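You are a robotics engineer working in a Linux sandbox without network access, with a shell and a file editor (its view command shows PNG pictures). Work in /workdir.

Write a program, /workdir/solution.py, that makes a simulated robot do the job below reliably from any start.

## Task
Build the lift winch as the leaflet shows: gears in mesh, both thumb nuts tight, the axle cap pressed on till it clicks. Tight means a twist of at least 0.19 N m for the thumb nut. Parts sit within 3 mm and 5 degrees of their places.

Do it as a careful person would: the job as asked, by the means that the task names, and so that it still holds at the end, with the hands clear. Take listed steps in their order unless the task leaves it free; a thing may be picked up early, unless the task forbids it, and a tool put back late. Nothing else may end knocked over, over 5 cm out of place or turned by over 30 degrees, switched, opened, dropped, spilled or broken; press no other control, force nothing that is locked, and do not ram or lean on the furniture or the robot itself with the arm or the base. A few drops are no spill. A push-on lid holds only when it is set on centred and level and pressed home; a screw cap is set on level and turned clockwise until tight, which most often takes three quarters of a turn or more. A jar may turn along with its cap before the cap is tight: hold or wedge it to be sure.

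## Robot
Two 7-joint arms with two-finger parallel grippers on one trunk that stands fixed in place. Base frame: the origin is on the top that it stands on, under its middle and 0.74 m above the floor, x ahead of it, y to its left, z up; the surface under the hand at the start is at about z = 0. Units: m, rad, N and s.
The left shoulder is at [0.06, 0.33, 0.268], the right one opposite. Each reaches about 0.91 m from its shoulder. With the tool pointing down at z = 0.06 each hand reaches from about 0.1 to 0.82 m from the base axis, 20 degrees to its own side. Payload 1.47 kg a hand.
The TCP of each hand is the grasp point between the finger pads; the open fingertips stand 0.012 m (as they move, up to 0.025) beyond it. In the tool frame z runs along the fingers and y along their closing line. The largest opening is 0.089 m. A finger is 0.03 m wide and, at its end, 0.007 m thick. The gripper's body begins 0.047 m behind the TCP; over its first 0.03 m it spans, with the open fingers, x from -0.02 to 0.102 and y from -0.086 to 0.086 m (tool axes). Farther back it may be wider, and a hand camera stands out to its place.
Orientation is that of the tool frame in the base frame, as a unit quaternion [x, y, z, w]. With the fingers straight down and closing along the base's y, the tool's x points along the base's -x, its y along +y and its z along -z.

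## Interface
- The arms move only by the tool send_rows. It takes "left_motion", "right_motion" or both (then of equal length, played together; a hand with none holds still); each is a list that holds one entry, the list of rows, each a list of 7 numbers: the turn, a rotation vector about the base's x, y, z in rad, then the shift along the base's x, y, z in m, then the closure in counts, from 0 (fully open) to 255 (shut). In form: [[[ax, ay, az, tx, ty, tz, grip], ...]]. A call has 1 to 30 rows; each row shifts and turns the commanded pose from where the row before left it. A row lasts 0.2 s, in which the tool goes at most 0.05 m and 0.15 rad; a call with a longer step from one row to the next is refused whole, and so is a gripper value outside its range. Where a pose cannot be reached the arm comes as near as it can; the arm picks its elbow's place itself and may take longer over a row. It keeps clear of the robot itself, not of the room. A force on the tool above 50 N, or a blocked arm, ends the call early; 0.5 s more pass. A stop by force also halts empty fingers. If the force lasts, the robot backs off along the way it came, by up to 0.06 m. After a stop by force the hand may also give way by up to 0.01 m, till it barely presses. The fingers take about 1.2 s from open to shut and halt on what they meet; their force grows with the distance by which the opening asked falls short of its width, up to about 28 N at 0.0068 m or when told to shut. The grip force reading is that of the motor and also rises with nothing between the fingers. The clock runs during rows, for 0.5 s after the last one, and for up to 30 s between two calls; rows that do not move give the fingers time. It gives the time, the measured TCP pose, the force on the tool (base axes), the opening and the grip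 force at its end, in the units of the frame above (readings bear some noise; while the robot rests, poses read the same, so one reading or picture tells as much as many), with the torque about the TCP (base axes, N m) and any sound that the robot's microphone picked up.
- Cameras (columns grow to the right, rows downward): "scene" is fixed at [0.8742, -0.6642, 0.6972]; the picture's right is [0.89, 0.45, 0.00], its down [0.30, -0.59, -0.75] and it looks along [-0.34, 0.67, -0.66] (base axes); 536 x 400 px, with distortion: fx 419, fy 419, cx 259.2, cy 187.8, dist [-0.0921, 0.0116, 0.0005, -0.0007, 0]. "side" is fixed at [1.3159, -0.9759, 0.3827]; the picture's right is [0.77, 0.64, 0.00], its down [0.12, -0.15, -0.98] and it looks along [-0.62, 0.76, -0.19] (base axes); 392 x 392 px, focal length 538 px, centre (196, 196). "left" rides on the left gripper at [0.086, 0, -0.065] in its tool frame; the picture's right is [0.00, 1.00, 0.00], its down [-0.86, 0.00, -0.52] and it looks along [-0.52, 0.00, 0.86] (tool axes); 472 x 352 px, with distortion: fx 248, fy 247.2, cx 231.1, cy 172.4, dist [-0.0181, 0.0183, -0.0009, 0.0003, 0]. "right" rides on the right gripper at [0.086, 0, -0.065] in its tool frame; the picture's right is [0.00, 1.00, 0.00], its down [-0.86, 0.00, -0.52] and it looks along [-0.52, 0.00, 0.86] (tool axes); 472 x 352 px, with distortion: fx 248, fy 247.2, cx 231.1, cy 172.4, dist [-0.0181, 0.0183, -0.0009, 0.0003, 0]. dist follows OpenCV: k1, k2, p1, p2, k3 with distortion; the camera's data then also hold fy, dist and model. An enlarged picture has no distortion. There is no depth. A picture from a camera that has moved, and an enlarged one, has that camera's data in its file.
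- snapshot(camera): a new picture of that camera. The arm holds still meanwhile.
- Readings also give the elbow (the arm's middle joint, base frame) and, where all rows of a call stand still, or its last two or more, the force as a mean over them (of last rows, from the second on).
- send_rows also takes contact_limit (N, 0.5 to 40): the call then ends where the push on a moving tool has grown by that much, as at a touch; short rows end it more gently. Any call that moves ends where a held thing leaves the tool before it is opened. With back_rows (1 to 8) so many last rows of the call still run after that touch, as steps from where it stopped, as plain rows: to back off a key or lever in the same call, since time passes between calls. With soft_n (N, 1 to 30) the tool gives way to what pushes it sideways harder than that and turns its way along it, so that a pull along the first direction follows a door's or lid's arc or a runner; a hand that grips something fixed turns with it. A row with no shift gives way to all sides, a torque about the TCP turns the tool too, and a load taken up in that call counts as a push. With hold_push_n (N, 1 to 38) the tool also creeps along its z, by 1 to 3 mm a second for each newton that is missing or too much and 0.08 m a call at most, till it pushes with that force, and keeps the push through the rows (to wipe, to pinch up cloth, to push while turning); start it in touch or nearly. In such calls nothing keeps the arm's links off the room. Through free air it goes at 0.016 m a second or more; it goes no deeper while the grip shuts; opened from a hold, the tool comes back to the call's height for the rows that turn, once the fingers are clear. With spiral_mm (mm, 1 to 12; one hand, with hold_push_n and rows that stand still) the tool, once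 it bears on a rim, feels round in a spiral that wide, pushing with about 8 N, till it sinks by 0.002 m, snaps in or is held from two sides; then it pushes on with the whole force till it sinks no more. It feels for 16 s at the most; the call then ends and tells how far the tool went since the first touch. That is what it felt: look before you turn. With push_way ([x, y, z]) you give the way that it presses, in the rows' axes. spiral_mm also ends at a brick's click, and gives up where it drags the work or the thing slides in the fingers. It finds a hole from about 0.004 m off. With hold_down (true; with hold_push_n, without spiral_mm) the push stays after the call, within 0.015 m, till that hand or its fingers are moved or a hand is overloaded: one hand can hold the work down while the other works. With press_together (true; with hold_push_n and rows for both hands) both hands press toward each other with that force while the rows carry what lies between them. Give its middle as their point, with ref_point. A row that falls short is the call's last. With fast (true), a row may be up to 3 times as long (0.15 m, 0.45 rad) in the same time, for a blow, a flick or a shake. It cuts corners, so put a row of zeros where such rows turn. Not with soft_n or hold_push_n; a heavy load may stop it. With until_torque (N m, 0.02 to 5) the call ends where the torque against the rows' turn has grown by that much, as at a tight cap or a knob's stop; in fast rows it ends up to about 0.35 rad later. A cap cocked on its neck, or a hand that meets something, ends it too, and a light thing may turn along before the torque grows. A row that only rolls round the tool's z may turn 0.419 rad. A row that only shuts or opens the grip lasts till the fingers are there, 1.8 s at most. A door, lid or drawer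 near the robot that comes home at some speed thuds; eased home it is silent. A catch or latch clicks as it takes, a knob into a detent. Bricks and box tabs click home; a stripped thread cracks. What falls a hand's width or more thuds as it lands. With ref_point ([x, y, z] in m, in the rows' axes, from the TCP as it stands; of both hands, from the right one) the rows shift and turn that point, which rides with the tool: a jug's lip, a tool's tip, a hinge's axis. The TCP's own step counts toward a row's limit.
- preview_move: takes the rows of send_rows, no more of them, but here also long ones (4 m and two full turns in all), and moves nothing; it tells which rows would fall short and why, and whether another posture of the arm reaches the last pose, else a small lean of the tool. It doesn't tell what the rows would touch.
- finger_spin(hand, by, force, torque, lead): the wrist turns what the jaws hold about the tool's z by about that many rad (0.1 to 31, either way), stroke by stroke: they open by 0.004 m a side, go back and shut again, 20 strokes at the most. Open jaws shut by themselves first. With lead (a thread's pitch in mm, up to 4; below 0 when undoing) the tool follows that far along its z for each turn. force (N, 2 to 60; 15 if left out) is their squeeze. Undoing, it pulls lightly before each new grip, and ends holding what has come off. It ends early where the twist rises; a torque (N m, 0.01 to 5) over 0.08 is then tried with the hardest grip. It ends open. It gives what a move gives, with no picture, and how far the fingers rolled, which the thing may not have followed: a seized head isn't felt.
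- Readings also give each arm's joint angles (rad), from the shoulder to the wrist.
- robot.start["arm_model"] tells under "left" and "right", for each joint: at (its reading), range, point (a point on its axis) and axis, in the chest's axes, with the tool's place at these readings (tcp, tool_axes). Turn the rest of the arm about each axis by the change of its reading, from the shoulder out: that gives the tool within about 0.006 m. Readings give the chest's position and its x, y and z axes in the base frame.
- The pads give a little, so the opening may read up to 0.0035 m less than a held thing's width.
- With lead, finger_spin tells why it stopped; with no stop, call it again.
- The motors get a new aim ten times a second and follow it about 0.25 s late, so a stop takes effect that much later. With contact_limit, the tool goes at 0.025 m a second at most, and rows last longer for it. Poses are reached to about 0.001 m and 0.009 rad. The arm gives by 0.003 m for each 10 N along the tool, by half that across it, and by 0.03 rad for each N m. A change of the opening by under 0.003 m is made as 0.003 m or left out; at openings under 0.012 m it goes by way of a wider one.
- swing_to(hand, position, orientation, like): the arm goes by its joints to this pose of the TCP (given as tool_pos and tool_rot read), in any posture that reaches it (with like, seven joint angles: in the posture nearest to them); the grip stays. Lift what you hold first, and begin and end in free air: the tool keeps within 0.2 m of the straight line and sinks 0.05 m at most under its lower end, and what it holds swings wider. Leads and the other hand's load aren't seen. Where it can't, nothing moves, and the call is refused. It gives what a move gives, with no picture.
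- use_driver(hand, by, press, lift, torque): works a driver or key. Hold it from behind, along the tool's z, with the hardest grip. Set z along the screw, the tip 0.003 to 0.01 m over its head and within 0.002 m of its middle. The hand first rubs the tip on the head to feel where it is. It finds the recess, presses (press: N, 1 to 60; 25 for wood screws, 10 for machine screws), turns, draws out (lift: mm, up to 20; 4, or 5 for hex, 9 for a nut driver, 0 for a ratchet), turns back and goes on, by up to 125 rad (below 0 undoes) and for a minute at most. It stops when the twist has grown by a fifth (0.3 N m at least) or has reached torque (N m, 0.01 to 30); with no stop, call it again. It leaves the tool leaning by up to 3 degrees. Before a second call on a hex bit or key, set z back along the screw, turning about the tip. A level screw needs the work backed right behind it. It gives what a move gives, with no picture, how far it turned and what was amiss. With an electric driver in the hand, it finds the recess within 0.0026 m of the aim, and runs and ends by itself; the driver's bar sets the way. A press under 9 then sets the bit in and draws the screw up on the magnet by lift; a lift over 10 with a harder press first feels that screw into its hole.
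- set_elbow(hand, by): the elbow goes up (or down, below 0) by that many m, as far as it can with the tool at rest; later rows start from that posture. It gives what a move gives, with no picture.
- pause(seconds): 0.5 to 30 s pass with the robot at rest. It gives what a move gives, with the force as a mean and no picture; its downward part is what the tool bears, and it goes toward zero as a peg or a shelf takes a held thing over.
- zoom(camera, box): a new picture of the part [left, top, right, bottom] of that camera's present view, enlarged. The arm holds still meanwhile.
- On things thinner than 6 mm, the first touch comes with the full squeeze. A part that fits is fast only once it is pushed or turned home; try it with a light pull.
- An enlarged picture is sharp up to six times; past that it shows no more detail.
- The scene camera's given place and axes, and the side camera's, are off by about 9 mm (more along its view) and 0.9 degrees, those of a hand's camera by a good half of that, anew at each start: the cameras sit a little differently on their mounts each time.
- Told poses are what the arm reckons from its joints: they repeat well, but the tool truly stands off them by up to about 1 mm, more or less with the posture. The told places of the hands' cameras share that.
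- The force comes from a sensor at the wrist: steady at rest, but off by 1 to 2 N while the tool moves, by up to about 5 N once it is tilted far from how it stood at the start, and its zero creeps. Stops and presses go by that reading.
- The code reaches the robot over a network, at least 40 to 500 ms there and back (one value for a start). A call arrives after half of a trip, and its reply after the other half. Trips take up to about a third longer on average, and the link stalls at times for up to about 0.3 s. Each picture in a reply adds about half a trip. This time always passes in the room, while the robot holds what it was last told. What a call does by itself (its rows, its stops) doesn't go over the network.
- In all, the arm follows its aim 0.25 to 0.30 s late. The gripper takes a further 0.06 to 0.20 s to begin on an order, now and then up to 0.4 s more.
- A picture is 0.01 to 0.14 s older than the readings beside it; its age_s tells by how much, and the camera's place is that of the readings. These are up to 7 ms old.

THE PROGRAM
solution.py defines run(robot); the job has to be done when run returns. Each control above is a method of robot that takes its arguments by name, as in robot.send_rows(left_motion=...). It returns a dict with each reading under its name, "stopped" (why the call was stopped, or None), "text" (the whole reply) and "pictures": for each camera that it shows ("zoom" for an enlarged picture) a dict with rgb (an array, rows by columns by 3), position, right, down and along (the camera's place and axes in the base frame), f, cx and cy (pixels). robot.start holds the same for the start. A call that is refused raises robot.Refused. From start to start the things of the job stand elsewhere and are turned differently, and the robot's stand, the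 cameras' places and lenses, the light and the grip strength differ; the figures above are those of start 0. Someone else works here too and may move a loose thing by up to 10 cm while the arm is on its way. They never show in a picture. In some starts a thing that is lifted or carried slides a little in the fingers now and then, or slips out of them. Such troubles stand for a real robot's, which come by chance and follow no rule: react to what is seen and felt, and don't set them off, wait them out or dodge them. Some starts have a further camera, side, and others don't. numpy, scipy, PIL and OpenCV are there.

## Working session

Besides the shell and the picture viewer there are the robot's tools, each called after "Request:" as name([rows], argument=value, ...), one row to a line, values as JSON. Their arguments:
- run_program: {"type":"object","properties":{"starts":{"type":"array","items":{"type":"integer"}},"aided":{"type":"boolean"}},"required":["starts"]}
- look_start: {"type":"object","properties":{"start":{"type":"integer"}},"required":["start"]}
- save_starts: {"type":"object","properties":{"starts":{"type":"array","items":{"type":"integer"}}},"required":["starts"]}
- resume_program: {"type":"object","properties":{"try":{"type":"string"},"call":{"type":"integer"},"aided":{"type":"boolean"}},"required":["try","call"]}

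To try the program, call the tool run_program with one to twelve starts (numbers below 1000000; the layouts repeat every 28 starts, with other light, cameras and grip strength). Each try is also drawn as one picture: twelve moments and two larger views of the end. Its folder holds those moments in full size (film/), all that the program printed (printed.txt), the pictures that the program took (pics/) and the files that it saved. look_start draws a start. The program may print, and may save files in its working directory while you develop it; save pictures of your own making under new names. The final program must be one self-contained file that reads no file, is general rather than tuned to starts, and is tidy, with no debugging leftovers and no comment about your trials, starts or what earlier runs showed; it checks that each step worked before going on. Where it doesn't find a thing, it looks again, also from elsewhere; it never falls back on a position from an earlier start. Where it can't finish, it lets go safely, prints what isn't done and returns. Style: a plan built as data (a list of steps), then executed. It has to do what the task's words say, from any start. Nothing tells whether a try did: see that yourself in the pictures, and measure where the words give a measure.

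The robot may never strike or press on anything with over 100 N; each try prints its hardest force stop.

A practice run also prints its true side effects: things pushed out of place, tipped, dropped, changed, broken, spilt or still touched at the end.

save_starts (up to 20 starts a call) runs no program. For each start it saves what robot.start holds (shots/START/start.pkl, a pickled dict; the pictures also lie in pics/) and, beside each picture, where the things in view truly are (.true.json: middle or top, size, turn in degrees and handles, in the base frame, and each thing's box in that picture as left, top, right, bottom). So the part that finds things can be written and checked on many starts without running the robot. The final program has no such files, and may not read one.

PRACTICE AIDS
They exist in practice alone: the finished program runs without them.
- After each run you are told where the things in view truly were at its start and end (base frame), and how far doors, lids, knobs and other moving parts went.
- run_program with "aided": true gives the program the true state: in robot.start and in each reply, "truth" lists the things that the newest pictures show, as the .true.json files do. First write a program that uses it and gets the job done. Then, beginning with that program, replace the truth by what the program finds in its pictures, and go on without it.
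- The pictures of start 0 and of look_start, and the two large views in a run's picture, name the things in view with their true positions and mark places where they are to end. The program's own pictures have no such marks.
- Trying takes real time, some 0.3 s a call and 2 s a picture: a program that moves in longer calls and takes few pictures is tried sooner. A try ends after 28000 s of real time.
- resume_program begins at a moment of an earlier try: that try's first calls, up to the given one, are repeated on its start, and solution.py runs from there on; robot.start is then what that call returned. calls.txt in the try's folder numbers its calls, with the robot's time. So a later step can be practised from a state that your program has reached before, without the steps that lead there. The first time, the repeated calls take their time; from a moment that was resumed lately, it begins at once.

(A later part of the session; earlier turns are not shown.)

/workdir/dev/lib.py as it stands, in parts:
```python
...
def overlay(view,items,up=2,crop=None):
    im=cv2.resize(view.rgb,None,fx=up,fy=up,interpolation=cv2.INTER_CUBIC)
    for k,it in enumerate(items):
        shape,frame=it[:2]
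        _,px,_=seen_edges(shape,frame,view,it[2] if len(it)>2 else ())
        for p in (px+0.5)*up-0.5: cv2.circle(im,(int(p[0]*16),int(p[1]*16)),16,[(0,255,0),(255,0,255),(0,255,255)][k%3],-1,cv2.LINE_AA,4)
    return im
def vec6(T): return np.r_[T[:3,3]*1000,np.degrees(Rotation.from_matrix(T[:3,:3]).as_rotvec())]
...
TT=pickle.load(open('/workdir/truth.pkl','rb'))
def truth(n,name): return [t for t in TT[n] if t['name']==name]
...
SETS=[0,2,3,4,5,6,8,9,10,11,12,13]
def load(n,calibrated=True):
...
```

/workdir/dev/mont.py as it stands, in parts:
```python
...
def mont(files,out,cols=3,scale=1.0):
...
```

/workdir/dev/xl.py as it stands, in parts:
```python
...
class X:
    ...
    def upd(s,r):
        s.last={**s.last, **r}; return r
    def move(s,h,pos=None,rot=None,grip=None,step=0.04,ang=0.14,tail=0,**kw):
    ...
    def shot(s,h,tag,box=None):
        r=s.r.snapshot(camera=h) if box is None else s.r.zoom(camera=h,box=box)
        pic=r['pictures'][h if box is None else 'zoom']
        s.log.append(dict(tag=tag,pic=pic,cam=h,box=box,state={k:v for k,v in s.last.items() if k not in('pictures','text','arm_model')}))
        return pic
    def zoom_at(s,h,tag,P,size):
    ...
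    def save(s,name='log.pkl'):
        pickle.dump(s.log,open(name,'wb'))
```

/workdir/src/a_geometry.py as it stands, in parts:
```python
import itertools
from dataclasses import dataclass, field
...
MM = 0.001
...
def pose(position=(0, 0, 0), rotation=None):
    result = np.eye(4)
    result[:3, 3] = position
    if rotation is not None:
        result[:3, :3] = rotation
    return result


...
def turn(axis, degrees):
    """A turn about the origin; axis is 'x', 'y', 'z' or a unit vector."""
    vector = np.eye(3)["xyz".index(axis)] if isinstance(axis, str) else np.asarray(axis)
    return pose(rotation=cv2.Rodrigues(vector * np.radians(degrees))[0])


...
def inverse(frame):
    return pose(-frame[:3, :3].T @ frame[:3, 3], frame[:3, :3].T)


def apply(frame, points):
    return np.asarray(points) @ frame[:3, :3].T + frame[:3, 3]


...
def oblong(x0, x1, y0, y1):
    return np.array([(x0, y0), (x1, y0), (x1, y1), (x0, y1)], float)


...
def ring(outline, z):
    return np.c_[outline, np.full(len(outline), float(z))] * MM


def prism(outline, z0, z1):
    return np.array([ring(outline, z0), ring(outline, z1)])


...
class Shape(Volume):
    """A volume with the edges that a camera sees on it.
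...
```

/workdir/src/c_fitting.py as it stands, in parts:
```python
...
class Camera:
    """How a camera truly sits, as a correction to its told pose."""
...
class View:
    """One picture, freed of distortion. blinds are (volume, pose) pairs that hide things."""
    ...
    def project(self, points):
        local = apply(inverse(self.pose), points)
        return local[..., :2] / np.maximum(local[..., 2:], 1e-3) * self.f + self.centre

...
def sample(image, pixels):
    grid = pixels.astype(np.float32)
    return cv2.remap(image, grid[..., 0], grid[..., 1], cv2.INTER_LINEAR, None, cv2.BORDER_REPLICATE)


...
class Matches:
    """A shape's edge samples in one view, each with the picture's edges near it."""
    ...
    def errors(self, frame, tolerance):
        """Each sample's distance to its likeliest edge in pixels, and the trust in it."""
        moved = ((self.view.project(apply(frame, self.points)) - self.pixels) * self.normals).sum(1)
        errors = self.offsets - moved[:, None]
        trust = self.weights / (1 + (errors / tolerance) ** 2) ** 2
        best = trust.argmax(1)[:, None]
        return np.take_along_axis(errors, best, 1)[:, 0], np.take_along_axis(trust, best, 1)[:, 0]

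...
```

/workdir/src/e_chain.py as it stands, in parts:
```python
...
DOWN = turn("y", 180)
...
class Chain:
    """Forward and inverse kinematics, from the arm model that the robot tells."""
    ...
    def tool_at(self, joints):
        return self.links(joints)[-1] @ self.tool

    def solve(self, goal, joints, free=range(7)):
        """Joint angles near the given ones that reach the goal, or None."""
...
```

View /workdir/start0/pics/000_scene.png

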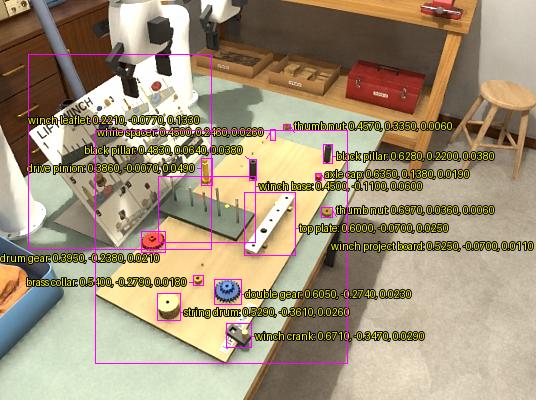

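```bash
cd /workdir/dev; cat mont.py; python -c "
from lib import *
for t in TT[0]: print({k:v for k,v in t.items() if k not in ('box',)})
cams,pan,cal=load(9)
print(pan[0].rgb.shape,pan[0].f)
mont([p.rgb for p in pan],'/workdir/pics/m.png',3,.45)
"
```

```text
import sys, glob
from PIL import Image, ImageDraw
def mont(files,out,cols=3,scale=1.0):
    ims=[Image.open(f).convert('RGB') if isinstance(f,str) else Image.fromarray(f) for f in files]
    w=int(max(i.width for i in ims)*scale); h=int(max(i.height for i in ims)*scale)
    rows=(len(ims)+cols-1)//cols
    W=Image.new('RGB',(w*cols,h*rows))
    for k,im in enumerate(ims):
        if scale!=1: im=im.resize((int(im.width*scale),int(im.height*scale)),Image.LANCZOS)
        d=ImageDraw.Draw(im); lab=files[k].split('/')[-1][:-4] if isinstance(files[k],str) else str(k)
        d.rectangle([0,0,7*len(lab),11],fill=(0,0,0)); d.text((1,0),lab,fill=(255,255,0))
        W.paste(im,(w*(k%cols),h*(k//cols)))
    W.save(out)
if __name__=='__main__':
    mont(sys.argv[4:],'/workdir/pics/'+sys.argv[1]+'.png',int(sys.argv[2]),float(sys.argv[3]))
{'name': 'winch base', 'centre': [0.45, -0.11, 0.06], 'size': [0.21, 0.09, 0.098], 'yaw': -179.0, 'tilt': 1, 'foot_top_z': [0.01, 0.11]}
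{'name': 'double gear', 'centre': [0.605, -0.274, 0.023], 'size': [0.051, 0.051, 0.022], 'yaw': -161.0, 'tilt': 0, 'foot_top_z': [0.012, 0.034]}
{'name': 'drive pinion', 'centre': [0.386, -0.007, 0.049], 'size': [0.028, 0.028, 0.073], 'yaw': -17.0, 'tilt': 0, 'foot_top_z': [0.012, 0.085]}
{'name': 'brass collar', 'centre': [0.54, -0.279, 0.018], 'size': [0.016, 0.016, 0.012], 'yaw': -64.0, 'tilt': 0, 'foot_top_z': [0.012, 0.024]}
{'name': 'drum gear', 'centre': [0.395, -0.238, 0.021], 'size': [0.051, 0.051, 0.018], 'yaw': -105.0, 'tilt': 0, 'foot_top_z': [0.012, 0.03]}
{'name': 'string drum', 'centre': [0.529, -0.361, 0.026], 'size': [0.04, 0.04, 0.028], 'yaw': -44.0, 'tilt': 0, 'foot_top_z': [0.012, 0.04]}
{'name': 'white spacer', 'centre': [0.45, 0.246, 0.026], 'size': [0.014, 0.014, 0.028], 'yaw': 76.0, 'tilt': 0, 'foot_top_z': [0.012, 0.04]}
{'name': 'black pillar', 'centre': [0.483, 0.064, 0.038], 'size': [0.018, 0.018, 0.051], 'yaw': -155.0, 'tilt': 0, 'foot_top_z': [0.012, 0.063]}
{'name': 'black pillar', 'centre': [0.628, 0.22, 0.038], 'size': [0.018, 0.018, 0.051], 'yaw': 118.0, 'tilt': 0, 'foot_top_z': [0.012, 0.063]}
{'name': 'top plate', 'centre': [0.6, -0.07, 0.025], 'size': [0.2, 0.03, 0.008], 'yaw': 90.0, 'tilt': 0, 'foot_top_z': [0.021, 0.029]}
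{'name': 'winch crank', 'centre': [0.671, -0.347, 0.029], 'size': [0.043, 0.02, 0.034], 'yaw': -9.0, 'tilt': 0, 'foot_top_z': [0.012, 0.046]}
{'name': 'thumb nut', 'centre': [0.697, 0.036, 0.006], 'size': [0.025, 0.025, 0.011], 'yaw': -135.0, 'tilt': 0, 'foot_top_z': [0.0, 0.011]}
{'name': 'thumb nut', 'centre': [0.457, 0.335, 0.006], 'size': [0.025, 0.025, 0.011], 'yaw': 160.0, 'tilt': 0, 'foot_top_z': [0.0, 0.011]}
{'name': 'axle cap', 'centre': [0.635, 0.138, 0.019], 'size': [0.016, 0.016, 0.014], 'yaw': 48.0, 'tilt': 0, 'foot_top_z': [0.012, 0.027]}
{'name': 'winch leaflet', 'centre': [0.221, -0.077, 0.133], 'size': [0.42, 0.193, 0.265], 'yaw': 93.0, 'tilt': 0, 'foot_top_z': [0.0, 0.265]}
{'name': 'winch project board', 'centre': [0.525, -0.07, 0.011], 'size': [0.66, 0.3, 0.021], 'yaw': 90.0, 'tilt': 0, 'foot_top_z': [0.0, 0.021]}
(698, 1399, 3) 731.6
```

View /workdir/pics/m.png

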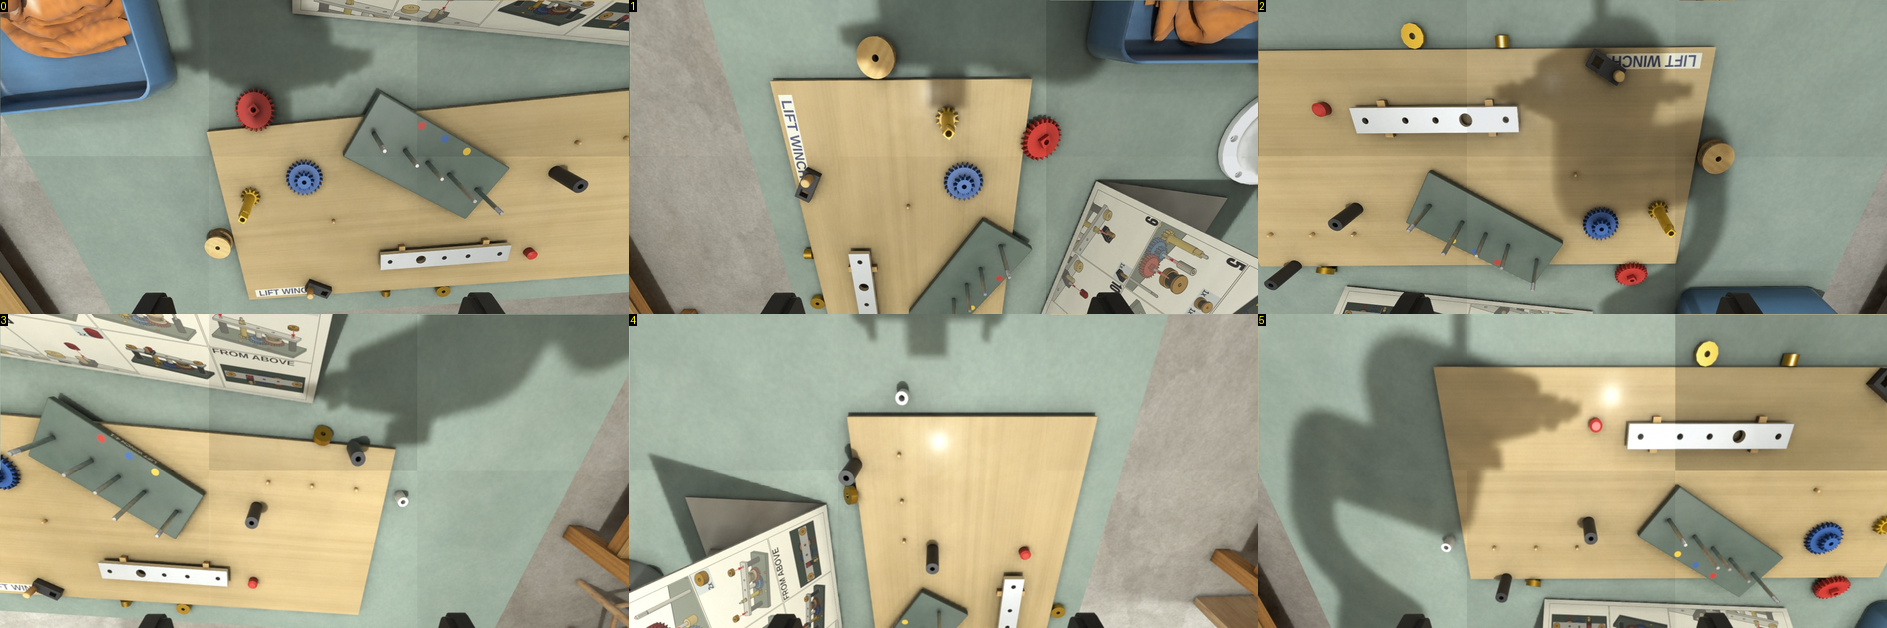

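```bash
cd /workdir/dev; python - <<'E'
from lib import *
s=pickle.load(open('/workdir/shots/0/start.pkl','rb'))
for h in ('left','right'):
    m=s['arm_model'][h]
    print(h); 
    for k,v in m.items(): print(k,np.array(v))
print([k for k in s])
print(s['pictures']['scene'].keys())
for n in range(14):
    s=pickle.load(open(f'/workdir/shots/{n}/start.pkl','rb'))
    print(n,s['chest position'],np.round(s['chest axes'][0],3),s['left_tool_pos'],s['right_tool_pos'],s['pictures']['scene']['position'],s['pictures']['scene']['rgb'].shape,'side' in s['pictures'], truth(n,'winch leaflet')[0]['centre'][:2],truth(n,'winch leaflet')[0]['yaw'],truth(n,'winch base')[0]['centre'][:2],truth(n,'winch base')[0]['yaw'])
E
ls /workdir/runs/00[1-7]*/ | head -60
```

```text
left
at [ 1.0709 -0.4498 -0.4054  2.126  -0.1737  1.4357 -2.4152]
range [[-3.0543  3.0543]
 [-2.0246  2.0595]
 [-3.0543  3.0543]
 [-0.0524  3.1591]
 [-3.0543  3.0543]
 [-1.6581  3.1067]
 [-3.0543  3.0543]]
point [[ 0.06    0.33    0.    ]
 [ 0.06    0.33    0.    ]
 [-0.001   0.4418  0.2639]
 [ 0.038   0.4136  0.2849]
 [ 0.3084  0.1915  0.3142]
 [ 0.3084  0.1915  0.3142]
 [ 0.3652  0.141   0.2172]]
axis [[ 0.      0.     -1.    ]
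 [ 0.8777  0.4792  0.    ]
 [ 0.2083 -0.3815 -0.9006]
 [ 0.6363  0.7521 -0.1714]
 [-0.741   0.6578  0.1352]
 [ 0.6638  0.7479 -0.0002]
 [ 0.0005 -0.0002  1.    ]]
slides [False False False False False False False]
tcp [0.3651 0.1411 0.0674]
tool_axes [[-1.     -0.0004  0.0005]
 [-0.0004  1.      0.0002]
 [-0.0005  0.0002 -1.    ]]
right
at [ 1.0388 -0.4219 -0.3726  2.071  -0.1505  1.468  -2.43  ]
range [[-3.0543  3.0543]
 [-2.0246  2.0595]
 [-3.0543  3.0543]
 [-0.0524  3.1591]
 [-3.0543  3.0543]
 [-1.6581  3.1067]
 [-3.0543  3.0543]]
point [[ 0.06   -0.33    0.    ]
 [ 0.06   -0.33    0.    ]
 [-0.0009 -0.4334  0.2673]
 [ 0.0382 -0.4046  0.2874]
 [ 0.3098 -0.1857  0.3283]
 [ 0.3098 -0.1857  0.3283]
 [ 0.3673 -0.1361  0.2313]]
axis [[ 0.      0.      1.    ]
 [-0.8618  0.5072  0.    ]
 [-0.2077 -0.3529  0.9123]
 [-0.6342  0.7587  0.1491]
 [ 0.7531  0.6498 -0.103 ]
 [-0.6533  0.7571 -0.0001]
 [-0.0002 -0.0003 -1.    ]]
slides [False False False False False False False]
tcp [ 0.3672 -0.1361  0.0815]
tool_axes [[-1.     -0.0003  0.0002]
 [-0.0003  1.     -0.0003]
 [-0.0002 -0.0003 -1.    ]]
['stopped', 'text', 'time', 'left_tool_pos', 'left_tool_rot', 'left_ft_force', 'left_ft_torque', 'left_gripper_width', 'left_gripper_force', 'left_joint angles', 'left_elbow', 'right_tool_pos', 'right_tool_rot', 'right_ft_force', 'right_ft_torque', 'right_gripper_width', 'right_gripper_force', 'right_joint angles', 'right_elbow', 'chest position', 'chest axes', 'pictures', 'arm_model']
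dict_keys(['position', 'right', 'down', 'along', 'f', 'cx', 'cy', 'fy', 'dist', 'model', 'age_s', 'rgb'])
0 [-0.0, -0.0001, 0.2679] [1. 0. 0.] [0.3651, 0.1412, 0.3354] [0.3673, -0.136, 0.3494] [ 0.8742 -0.6642  0.6972] (400, 536, 3) True [0.221, -0.077] 93.0 [0.45, -0.11] -179.0
1 [-0.0001, -0.0001, 0.2681] [1. 0. 0.] [0.4015, 0.2297, 0.3017] [0.3768, -0.1081, 0.3377] [1.0141 0.3684 0.8074] (400, 536, 3) True [0.199, -0.004] 85.0 [0.465, -0.07] 90.0
2 [-0.0, 0.0, 0.2678] [1. 0. 0.] [0.3377, 0.1991, 0.3555] [0.4329, -0.1619, 0.2737] [0.8762 0.8427 0.9842] (400, 536, 3) True [0.209, -0.062] 90.0 [0.465, -0.07] 90.0
3 [0.0001, -0.0001, 0.2681] [1. 0. 0.] [0.3746, 0.1136, 0.3556] [0.4457, -0.2172, 0.2666] [1.025  0.3045 0.8294] (400, 536, 3) True [0.219, -0.056] 90.0 [0.465, -0.07] 90.0
4 [0.0, -0.0001, 0.2679] [1. 0. 0.] [0.4403, 0.1425, 0.288] [0.3618, -0.1507, 0.3593] [0.9729 0.4472 0.753 ] (400, 536, 3) True [0.196, 0.021] 94.0 [0.497, -0.037] -77.0
5 [0.0001, -0.0002, 0.268] [1. 0. 0.] [0.4325, 0.1656, 0.3008] [0.4349, -0.1573, 0.2832] [ 0.8644 -0.4803  0.7923] (400, 536, 3) True [0.199, -0.012] 81.0 [0.388, -0.055] -90.0
6 [0.0, -0.0, 0.2682] [1. 0. 0.] [0.4159, 0.2029, 0.2854] [0.3563, -0.1619, 0.3393] [ 1.0357 -0.6313  0.7135] (400, 536, 3) True [0.215, -0.088] 92.0 [0.428, -0.079] -93.0
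7 [-0.0001, 0.0001, 0.268] [1. 0. 0.] [0.3502, 0.1738, 0.3346] [0.4142, -0.2072, 0.2976] [0.9588 0.5084 0.719 ] (400, 536, 3) True [0.211, 0.039] 84.0 [0.465, -0.07] 90.0
8 [-0.0002, 0.0001, 0.2681] [1. 0. 0.] [0.4113, 0.2122, 0.2679] [0.3687, -0.1317, 0.3316] [1.1171 0.5232 0.6285] (400, 536, 3) True [0.198, 0.016] 81.0 [0.465, -0.07] 90.0
9 [0.0001, 0.0, 0.268] [1. 0. 0.] [0.4079, 0.2193, 0.3059] [0.4111, -0.211, 0.277] [1.0332 0.5477 0.6134] (400, 536, 3) True [0.198, -0.047] 80.0 [0.44, -0.11] -123.0
10 [0.0001, -0.0001, 0.268] [1. 0. 0.] [0.4271, 0.1791, 0.2589] [0.4241, -0.1857, 0.3077] [0.8884 0.4377 0.8144] (400, 536, 3) True [0.223, -0.074] 87.0 [0.465, -0.07] 90.0
11 [-0.0001, -0.0, 0.2679] [1. 0. 0.] [0.4185, 0.1975, 0.3113] [0.3452, -0.1847, 0.3591] [0.8425 0.4686 0.7618] (400, 536, 3) True [0.208, -0.044] 88.0 [0.465, -0.07] 90.0
12 [0.0, -0.0, 0.2681] [1. 0. 0.] [0.4274, 0.1765, 0.2719] [0.3372, -0.1991, 0.344] [ 1.0033 -0.712   0.6702] (400, 536, 3) True [0.232, -0.097] 92.0 [0.463, -0.15] -178.0
13 [0.0001, -0.0001, 0.268] [1. 0. 0.] [0.4176, 0.1988, 0.2724] [0.4246, -0.1847, 0.2799] [0.9613 0.592  0.7326] (400, 536, 3) True [0.212, -0.084] 92.0 [0.461, -0.051] 176.0
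/workdir/runs/001_start0/:
calls.txt
film
film.png
pics
printed.txt
solution.py

/workdir/runs/003_start0/:
calls.txt
film
film.png
pics
printed.txt
solution.py

/workdir/runs/004_start1/:
calls.txt
film
film.png
log.pkl
pics
printed.txt
solution.py

/workdir/runs/005_start1/:
calls.txt
film
film.png
log.pkl
pics
printed.txt
solution.py

/workdir/runs/006_start1/:
calls.txt
film
film.png
log.pkl
pics
printed.txt
solution.py

/workdir/runs/007_start2/:
calls.txt
film
film.png
log.pkl
pics
printed.txt
solution.py
```

```bash
cd /workdir; cat >> src/e_chain.py <<'E'


# --------------------------------------------------------------------------------------
# The gripper, in mm in its tool frame
# --------------------------------------------------------------------------------------

OPENINGS = (0, 10.3, 19, 36.7, 54.2, 68.4, 88.8)
COUNTS = (255, 225, 200, 150, 100, 60, 0)
FINGERTIPS = (24.7, 25.5, 25.5, 24.9, 22.4, 19.5, 13)  # how far they reach beyond the TCP
PAD_HALF_WIDTH, PAD_LENGTH = 15 * MM, 38 * MM


def fingertip(opening):
    return np.interp(opening / MM, OPENINGS, FINGERTIPS) * MM


@functools.cache
def gripper_at(millimetres):
    inner, tip = millimetres / 2, fingertip(millimetres * MM) / MM
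    palm = 55 + 0.35 * millimetres
    finger = [prism(oblong(-15, 15, inner, inner + 7), tip - 7, tip),
              prism(oblong(-15, 15, inner, inner + 13), tip - 38, tip - 7),
              np.array([ring(oblong(-18, 18, 8, palm), -47), ring(oblong(-15, 15, inner + 2, inner + 22), tip - 38)])]
    body = [prism(oblong(-22, 22, -palm, palm), -77, -47), prism(oblong(0, 105, -45, 45), -92, -47),
            prism(oblong(-57, 45, -55, 55), -150, -77)]
    return Shape(finger + [apply(turn("z", 180), piece) for piece in finger] + body, spacing=3)


def gripper(opening):
    return gripper_at(round(opening / MM))
E
sed -i 's/^import itertools/import functools\nimport itertools/' src/a_geometry.py
cat > solution.py <<'E'
import sys; sys.path.insert(0,'/workdir/dev')
from xl import *
from lib import *
def run(robot):
    x=X(robot); s=robot.start
    chest=pose(s['chest position'],np.array(s['chest axes']).T)
    C={h:Chain(s['arm_model'][h],chest) for h in('left','right')}
    def J(h): return np.array(x.last[h+'_joint angles'])
    def go(h,T,j3=0.0):
        q=J(h); q[0]+=q[2]-j3; q[2]=j3
        q=C[h].solve(T,q,[0,1,3,4,5,6])
        if q is None: print('no ik',h,T[:3,3]); return
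        q[6]=(q[6]+np.pi)%(2*np.pi)-np.pi
        t=x.last['time']
        try: r=x.upd(robot.swing_to(hand=h,position=list(T[:3,3]),orientation=list(Rotation.from_matrix(T[:3,:3]).as_quat()),like=list(q)))
        except robot.Refused as e: print('refused',e); return
        print('swing',q,J(h),r['time']-t,r['stopped'])
    q=J('left'); q[2]-=1.2
    T=C['left'].tool_at(q); x.upd(robot.swing_to(hand='left',position=list(T[:3,3]),orientation=list(Rotation.from_matrix(T[:3,:3]).as_quat()),like=list(q)))
    print(q,J('left'),T[:3,3])
    h='right'
    for j3 in (-0.6,0,0.5):
        go(h,pose((0.52,-0.2,0.3))@turn('z',-90)@DOWN,j3)
        for dz in (0.25,0.16,0.25,0.3):
            x.move(h,(0.52,-0.2,dz),step=0.02); print('  rows',J(h))
    for yaw in (-50,-140,-95):
        go(h,pose((0.62,-0.3,0.2))@turn('z',yaw)@DOWN,0)
        for g in (0,200):
            x.move(h,grip=g,tail=2)
            x.zoom_at('side','side',(0.62,-0.3,0.28),0.3)
    for g in (0,60,100,150,200,255):
        x.move(h,grip=g,tail=2); x.shot(h,'own')
    x.save()
E
```

```text
(no output)
```

Request:
run_program(starts=[1])

```text
start 1: the program ran to its end; ended at 54 s after 43 calls; force stops 0; side effects: none; picture: runs/010_start1/film.png
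truly, at the start (base frame, m): winch base middle [0.465, -0.07, 0.061], turned 90.0 degrees; double gear middle [0.448, -0.271, 0.023], turned -36.0 degrees; drive pinion middle [0.577, -0.316, 0.049], turned -135.0 degrees; brass collar middle [0.667, -0.016, 0.018], turned -101.0 degrees; drum gear middle [0.664, -0.294, 0.021], turned 33.0 degrees; string drum middle [0.486, -0.426, 0.014], turned 160.0 degrees; white spacer middle [0.647, 0.155, 0.026], turned -39.0 degrees; black pillar middle [0.42, 0.126, 0.038], turned 33.0 degrees; black pillar middle [0.429, 0.179, 0.038], turned -166.0 degrees; top plate middle [0.6, -0.07, 0.025], turned 90.0 degrees; winch crank middle [0.57, -0.255, 0.029], turned 77.0 degrees; thumb nut middle [0.57, 0.135, 0.018], turned -6.0 degrees; thumb nut middle [0.433, 0.251, 0.018], turned -19.0 degrees; axle cap middle [0.689, -0.171, 0.007], turned -126.0 degrees; winch leaflet middle [0.199, -0.004, 0.133], turned 85.0 degrees; winch project board middle [0.525, -0.07, 0.011], turned 90.0 degrees
truly, at the end (base frame, m): winch base middle [0.465, -0.07, 0.061], turned 90.0 degrees; double gear middle [0.448, -0.271, 0.023], turned -36.0 degrees; drive pinion middle [0.577, -0.316, 0.049], turned -135.0 degrees; brass collar middle [0.667, -0.016, 0.018], turned -101.0 degrees; drum gear middle [0.664, -0.294, 0.021], turned 33.0 degrees; string drum middle [0.486, -0.426, 0.014], turned 160.0 degrees; white spacer middle [0.647, 0.155, 0.026], turned -39.0 degrees; black pillar middle [0.42, 0.126, 0.038], turned 33.0 degrees; black pillar middle [0.429, 0.179, 0.038], turned -166.0 degrees; top plate middle [0.6, -0.07, 0.025], turned 90.0 degrees; winch crank middle [0.57, -0.255, 0.029], turned 77.0 degrees;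 thumb nut middle [0.57, 0.135, 0.018], turned -6.0 degrees; thumb nut middle [0.433, 0.251, 0.018], turned -19.0 degrees; axle cap middle [0.689, -0.171, 0.007], turned -126.0 degrees; winch project board middle [0.525, -0.07, 0.011], turned 90.0 degrees
[ 1.428 -0.721 -2.036  2.204 -0.515  1.484 -2.358] [ 1.401 -0.768 -1.998  2.197 -0.55   1.51  -2.323] [0.2786 0.5052 0.0465]
swing [ 0.8776 -0.0063 -0.6     1.8402 -0.0037  1.3063 -1.2921] [ 0.7   -0.002 -0.424  1.836  0.002  1.309 -1.295] 2.1 None
  rows [ 0.689  0.017 -0.417  1.958  0.01   1.171 -1.304]
  rows [ 0.665  0.115 -0.403  2.119  0.059  0.922 -1.344]
  rows [ 0.66   0.016 -0.387  1.957  0.009  1.171 -1.304]
  rows [ 0.654 -0.003 -0.377  1.838  0.     1.309 -1.297]
swing [ 0.2753 -0.0046  0.      1.8393 -0.      1.3068 -1.2951] [ 0.654 -0.003 -0.379  1.838  0.     1.309 -1.297] 1.1999999999999993 None
  rows [ 0.644  0.017 -0.372  1.958  0.009  1.169 -1.304]
  rows [ 0.623  0.113 -0.358  2.117  0.052  0.922 -1.339]
  rows [ 0.616  0.016 -0.344  1.958  0.007  1.169 -1.304]
  rows [ 0.611 -0.002 -0.335  1.836  0.002  1.309 -1.297]
swing [-0.2261 -0.0052  0.5     1.8394  0.0025  1.3068 -1.2971] [ 0.611 -0.002 -0.335  1.836  0.002  1.311 -1.297] 1.6999999999999993 None
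  rows [ 0.602  0.017 -0.33   1.958  0.009  1.169 -1.302]
  rows [ 0.583  0.112 -0.318  2.121  0.047  0.918 -1.333]
  rows [ 0.578  0.016 -0.304  1.958  0.007  1.169 -1.302]
  rows [ 0.572 -0.003 -0.297  1.838  0.002  1.309 -1.297]
swing [ 0.0533  0.3248  0.      1.7049 -0.      1.1118 -2.2152] [ 0.035  0.326  0.019  1.703 -0.005  1.112 -2.213] 1.8000000000000007 None
swing [ 0.053   0.3253  0.      1.7042  0.0006  1.1121 -0.6454] [ 0.049  0.323  0.005  1.705 -0.003  1.112 -0.642] 2.6000000000000014 None
swing [ 0.0534  0.3251  0.      1.7045 -0.0001  1.1119 -1.4294] [ 0.035  0.325  0.024  1.705 -0.009  1.112 -1.424] 1.7000000000000028 None
```

```bash
cd /workdir/dev; cat > t_grip.py <<'E'
from lib import *
L=pickle.load(open('/workdir/runs/010_start1/log.pkl','rb'))
ims=[]
def tool(st): return pose(st['right_tool_pos'],Rotation.from_quat(st['right_tool_rot']).as_matrix())
cam=Camera()
for l in L[:6]:
    v=View(l['pic'],cam); st=l['state']
    ims.append(overlay(v,[(gripper(st['right_gripper_width']),tool(st))],up=1))
for l in L[6:]:
    v=View(l['pic'],Camera()); st=l['state']
    ims.append(overlay(v,[(gripper(st['right_gripper_width']),tool(st))],up=1))
print([i.shape for i in ims])
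mont(ims,'/workdir/pics/m.png',4,1)
E
python t_grip.py
```

```text
[(392, 392, 3), (392, 392, 3), (392, 392, 3), (392, 392, 3), (392, 392, 3), (392, 392, 3), (352, 472, 3), (352, 472, 3), (352, 472, 3), (352, 472, 3), (352, 472, 3), (352, 472, 3)]
```

View /workdir/pics/m.png

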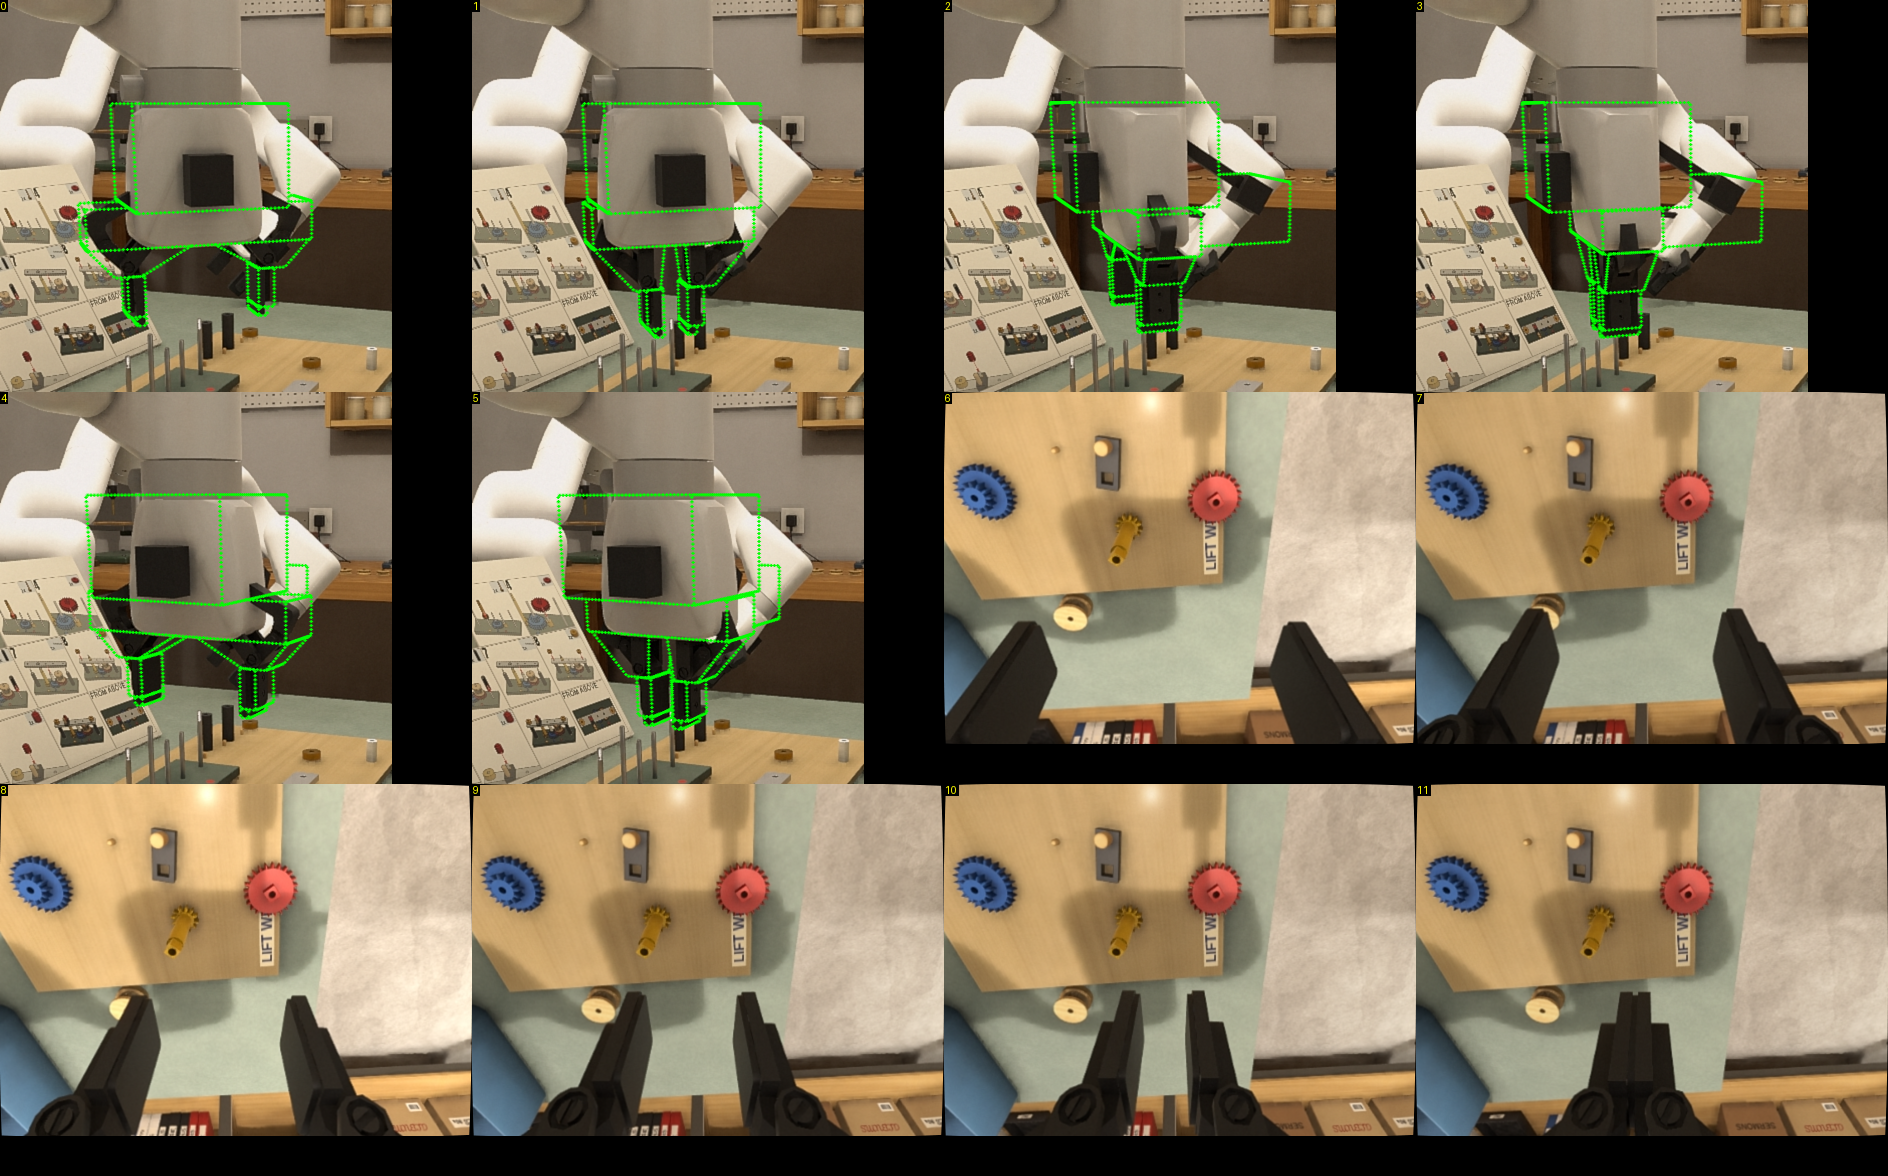

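```bash
cd /workdir; python - <<'E'
s=open('src/e_chain.py').read()
s=s[:s.index('@functools.cache')]+'''def fingers(millimetres):
    inner, tip, palm = millimetres / 2, fingertip(millimetres * MM) / MM, 50 + 0.4 * millimetres
    pieces = [prism(oblong(-15, 15, inner, inner + 7), tip - 10, tip),
              prism(oblong(-15, 15, inner, inner + 13), tip - 38, tip - 10),
              np.array([ring(oblong(-18, 18, 8, palm), -47),
                        ring(oblong(-15, 15, inner + 2, inner + 22), tip - 38)])]
    return pieces + [apply(turn("z", 180), piece) for piece in pieces]


@functools.cache
def gripper_at(millimetres):
    palm = 50 + 0.4 * millimetres
    return Shape(fingers(millimetres) + [prism(oblong(-30, 30, -palm, palm), -80, -47),
                                         prism(oblong(0, 104, -25, 25), -110, -52),
                                         prism(oblong(-57, 42, -55, 55), -150, -77)], spacing=3)


def gripper(opening):
    return gripper_at(round(opening / MM))
'''
open('src/e_chain.py','w').write(s)
E
cd dev; python - <<'E'
from lib import *
L=pickle.load(open('/workdir/runs/010_start1/log.pkl','rb'))
def tool(st): return pose(st['right_tool_pos'],Rotation.from_quat(st['right_tool_rot']).as_matrix())
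cam=Camera()
ims=[]
V=[]
for l in L[6:]:
    v=View(l['pic'],cam); st=l['state']; w=st['right_gripper_width']/MM
    sh=Shape(fingers(w)[:2]+fingers(w)[3:5])
    print(w,vec6(inverse(tool(st))@v.told))
    T,sc=fit(sh,tool(st),[v],(6,4,2,1))
    print(vec6(inverse(tool(st))@T),sc)
    ims.append(overlay(v,[(sh,T)],up=2)[380:,150:800])
mont(ims,'/workdir/pics/m.png',3,1)
E
```

```text
88.8 [ 86.4904  -0.2737 -64.0905 -24.3308 -24.4725  87.4943]
[ 1.079  -1.9997 -1.0235  5.6419  0.5788  0.4342] 0.2182976141565034
67.9 [ 86.3907  -0.2654 -63.9905 -24.3284 -24.4705  87.4892]
[-1.1929  0.7388 -2.9189  4.5535 -7.1152  3.544 ] 0.16681553127420667
54.0 [ 86.3907  -0.2654 -63.9905 -24.3291 -24.47    87.492 ]
[-1.4606  0.228  -1.3803  5.1549  4.1853  3.8453] 0.175967306929221
36.7 [ 86.4904  -0.274  -63.9905 -24.3312 -24.4717  87.4916]
[-1.0051 -2.1079  1.5163  7.1085  8.4137 -1.7509] 0.17717284007350756
18.7 [ 86.3908  -0.2651 -64.0905 -24.3289 -24.4697  87.4865]
[-2.2643 -3.4941 -1.281   3.5773 12.7057  0.647 ] 0.21725191898249233
0.0 [ 86.3821  -0.365  -63.9908 -24.3282 -24.4703  87.4837]
[12.3305  1.3585 -6.0205  0.6017 -5.493  -1.9749] 0.3623067566446706
```

View /workdir/pics/m.png

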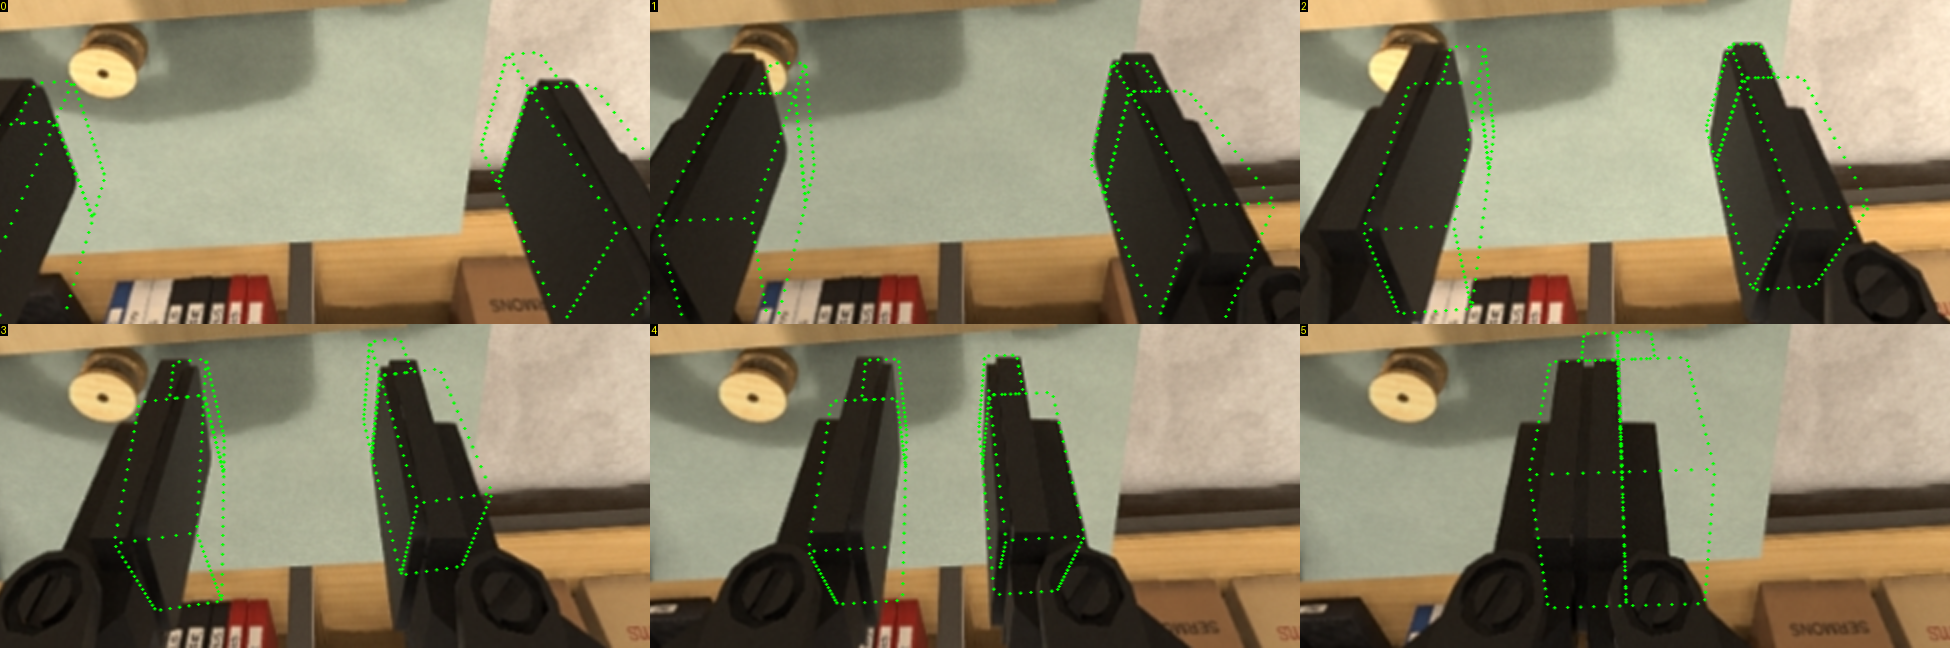

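```bash
cd /workdir/dev; python - <<'E'
from lib import *
L=pickle.load(open('/workdir/runs/010_start1/log.pkl','rb'))
def tool(st): return pose(st['right_tool_pos'],Rotation.from_quat(st['right_tool_rot']).as_matrix())
cam=Camera(); cam.correction=pickle.load(open('corr1.pkl','rb')); print(vec6(cam.correction))
V=[(View(l['pic'],cam),tool(l['state']),l['state']['right_gripper_width']/MM) for l in L[6:]]
def build(w,gap=0.3,thin=6,thick=12,step=15,length=38,half=15,dt=0):
    tip=fingertip(w*MM)/MM+dt; i=w/2+gap
    p=[prism(oblong(-half,half,i,i+thin),tip-step,tip),prism(oblong(-half,half,i,i+thick),tip-length,tip-step)]
    return Shape(p+[apply(turn('z',180),q) for q in p],spacing=1)
P=dict(gap=0.8,thin=6,thick=12,step=15,length=38,half=15,dt=0)
def score(P,tol):
    t=[]
    for v,T,w in V:
        m=Matches(build(w,**P),T,v,tol*2.5*MM,())
        t.append(m.errors(T,max(tol*MM*m.scale,.8))[1])
    return np.concatenate(t).mean()
for span in (3,1.5,.7):
    for k in P:
        xs=P[k]+np.linspace(-1,1,9)*span
        if k=='gap': xs=xs[xs>=0]
        ss=[score({**P,k:x},span/3) for x in xs]; P[k]=float(xs[np.argmax(ss)])
    print(P,max(ss))
mont([overlay(v,[(build(w,**P),T)],up=2)[380:,150:800] for v,T,w in V],'/workdir/pics/m.png',3,1)
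E
```

```text
[ 4.7622  1.0576 10.9614 -0.2971  0.2184  0.0746]
{'gap': 0.8, 'thin': 6.75, 'thick': 10.5, 'step': 18.0, 'length': 38.0, 'half': 14.25, 'dt': -0.75} 0.3831977493153018
{'gap': 0.42500000000000004, 'thin': 7.5, 'thick': 9.0, 'step': 16.875, 'length': 38.0, 'half': 14.25, 'dt': -0.75} 0.3533524377064438
{'gap': 0.42500000000000004, 'thin': 7.5, 'thick': 9.0, 'step': 17.05, 'length': 38.0, 'half': 14.425, 'dt': -0.925} 0.2814240753586833
```

View /workdir/pics/m.png

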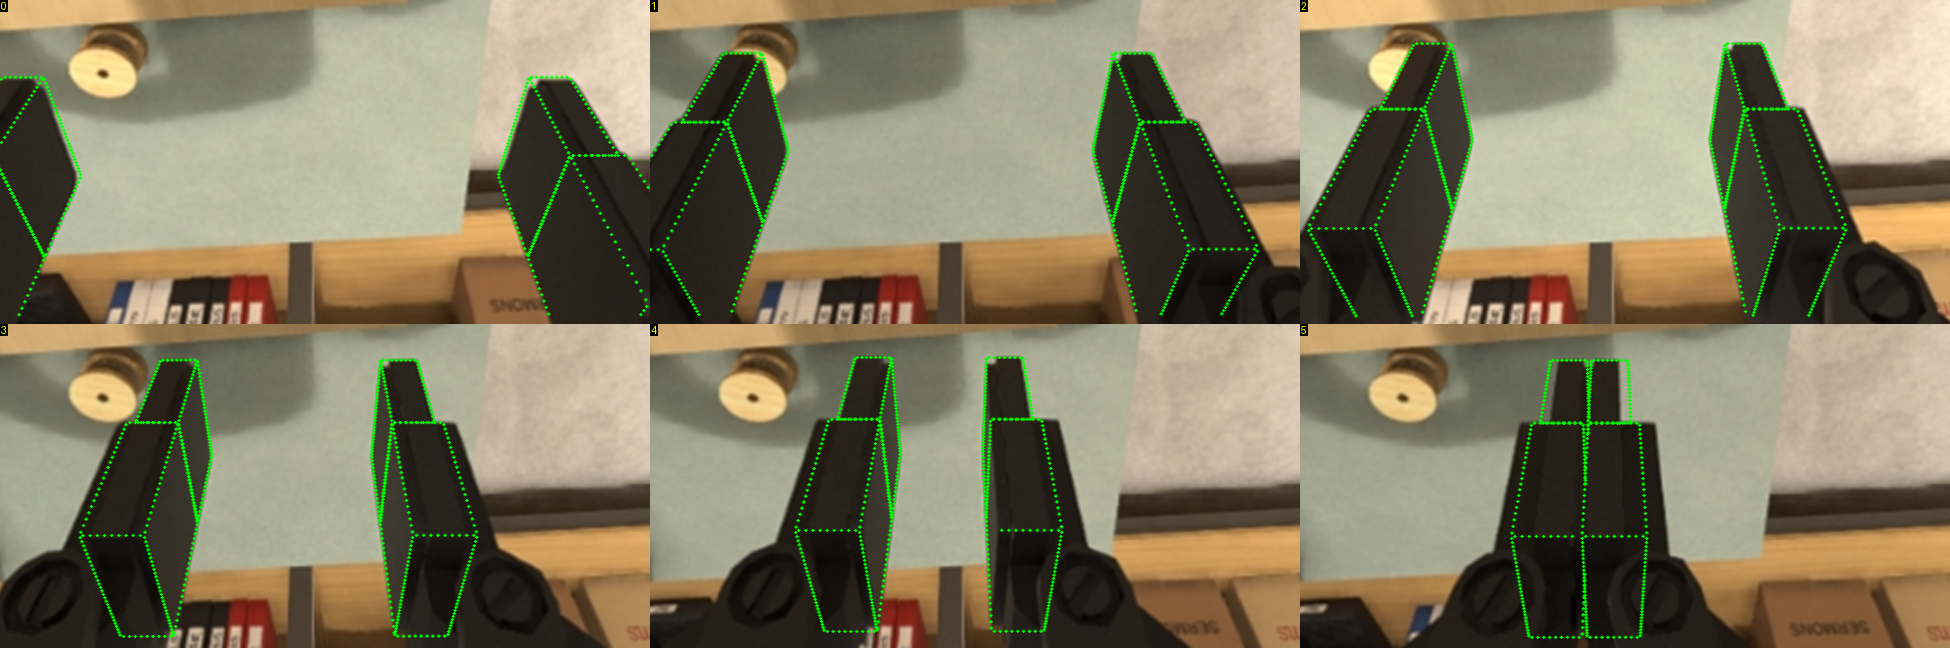

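```bash
cd /workdir; python - <<'E'
s=open('src/e_chain.py').read()
s=s.replace("tip - 10, tip)","tip - 16, tip)").replace("inner + 13), tip - 38, tip - 10)","inner + 13), tip - 38, tip - 16)")
open('src/e_chain.py','w').write(s)
E
cd dev; python - <<'E'
from lib import *
ims=[]
xs,ys=np.meshgrid(np.arange(0,0.85,.0025),np.arange(0.65,-0.8,-.0025),indexing='ij')
G=np.stack([xs,ys,0*xs],-1)
for n in SETS:
    cams,pan,cal=load(n)
    out=np.zeros(G.shape,np.uint8); best=np.full(G.shape[:2],1e9)
    for v in pan:
        px=v.project(G); ok=((px>0)&(px<v.size-1)).all(-1)&(px[...,1]<v.size[1]*.9)
        d=np.linalg.norm(G-v.eye,axis=-1); m=ok&(d<best)
        out[m]=sample(v.rgb,px)[m]; best[m]=d[m]
    out=np.ascontiguousarray(out[::-1])
    ims.append(out)
mont(ims,'/workdir/pics/m.png',3,1)
E
```

```text
(no output)
```

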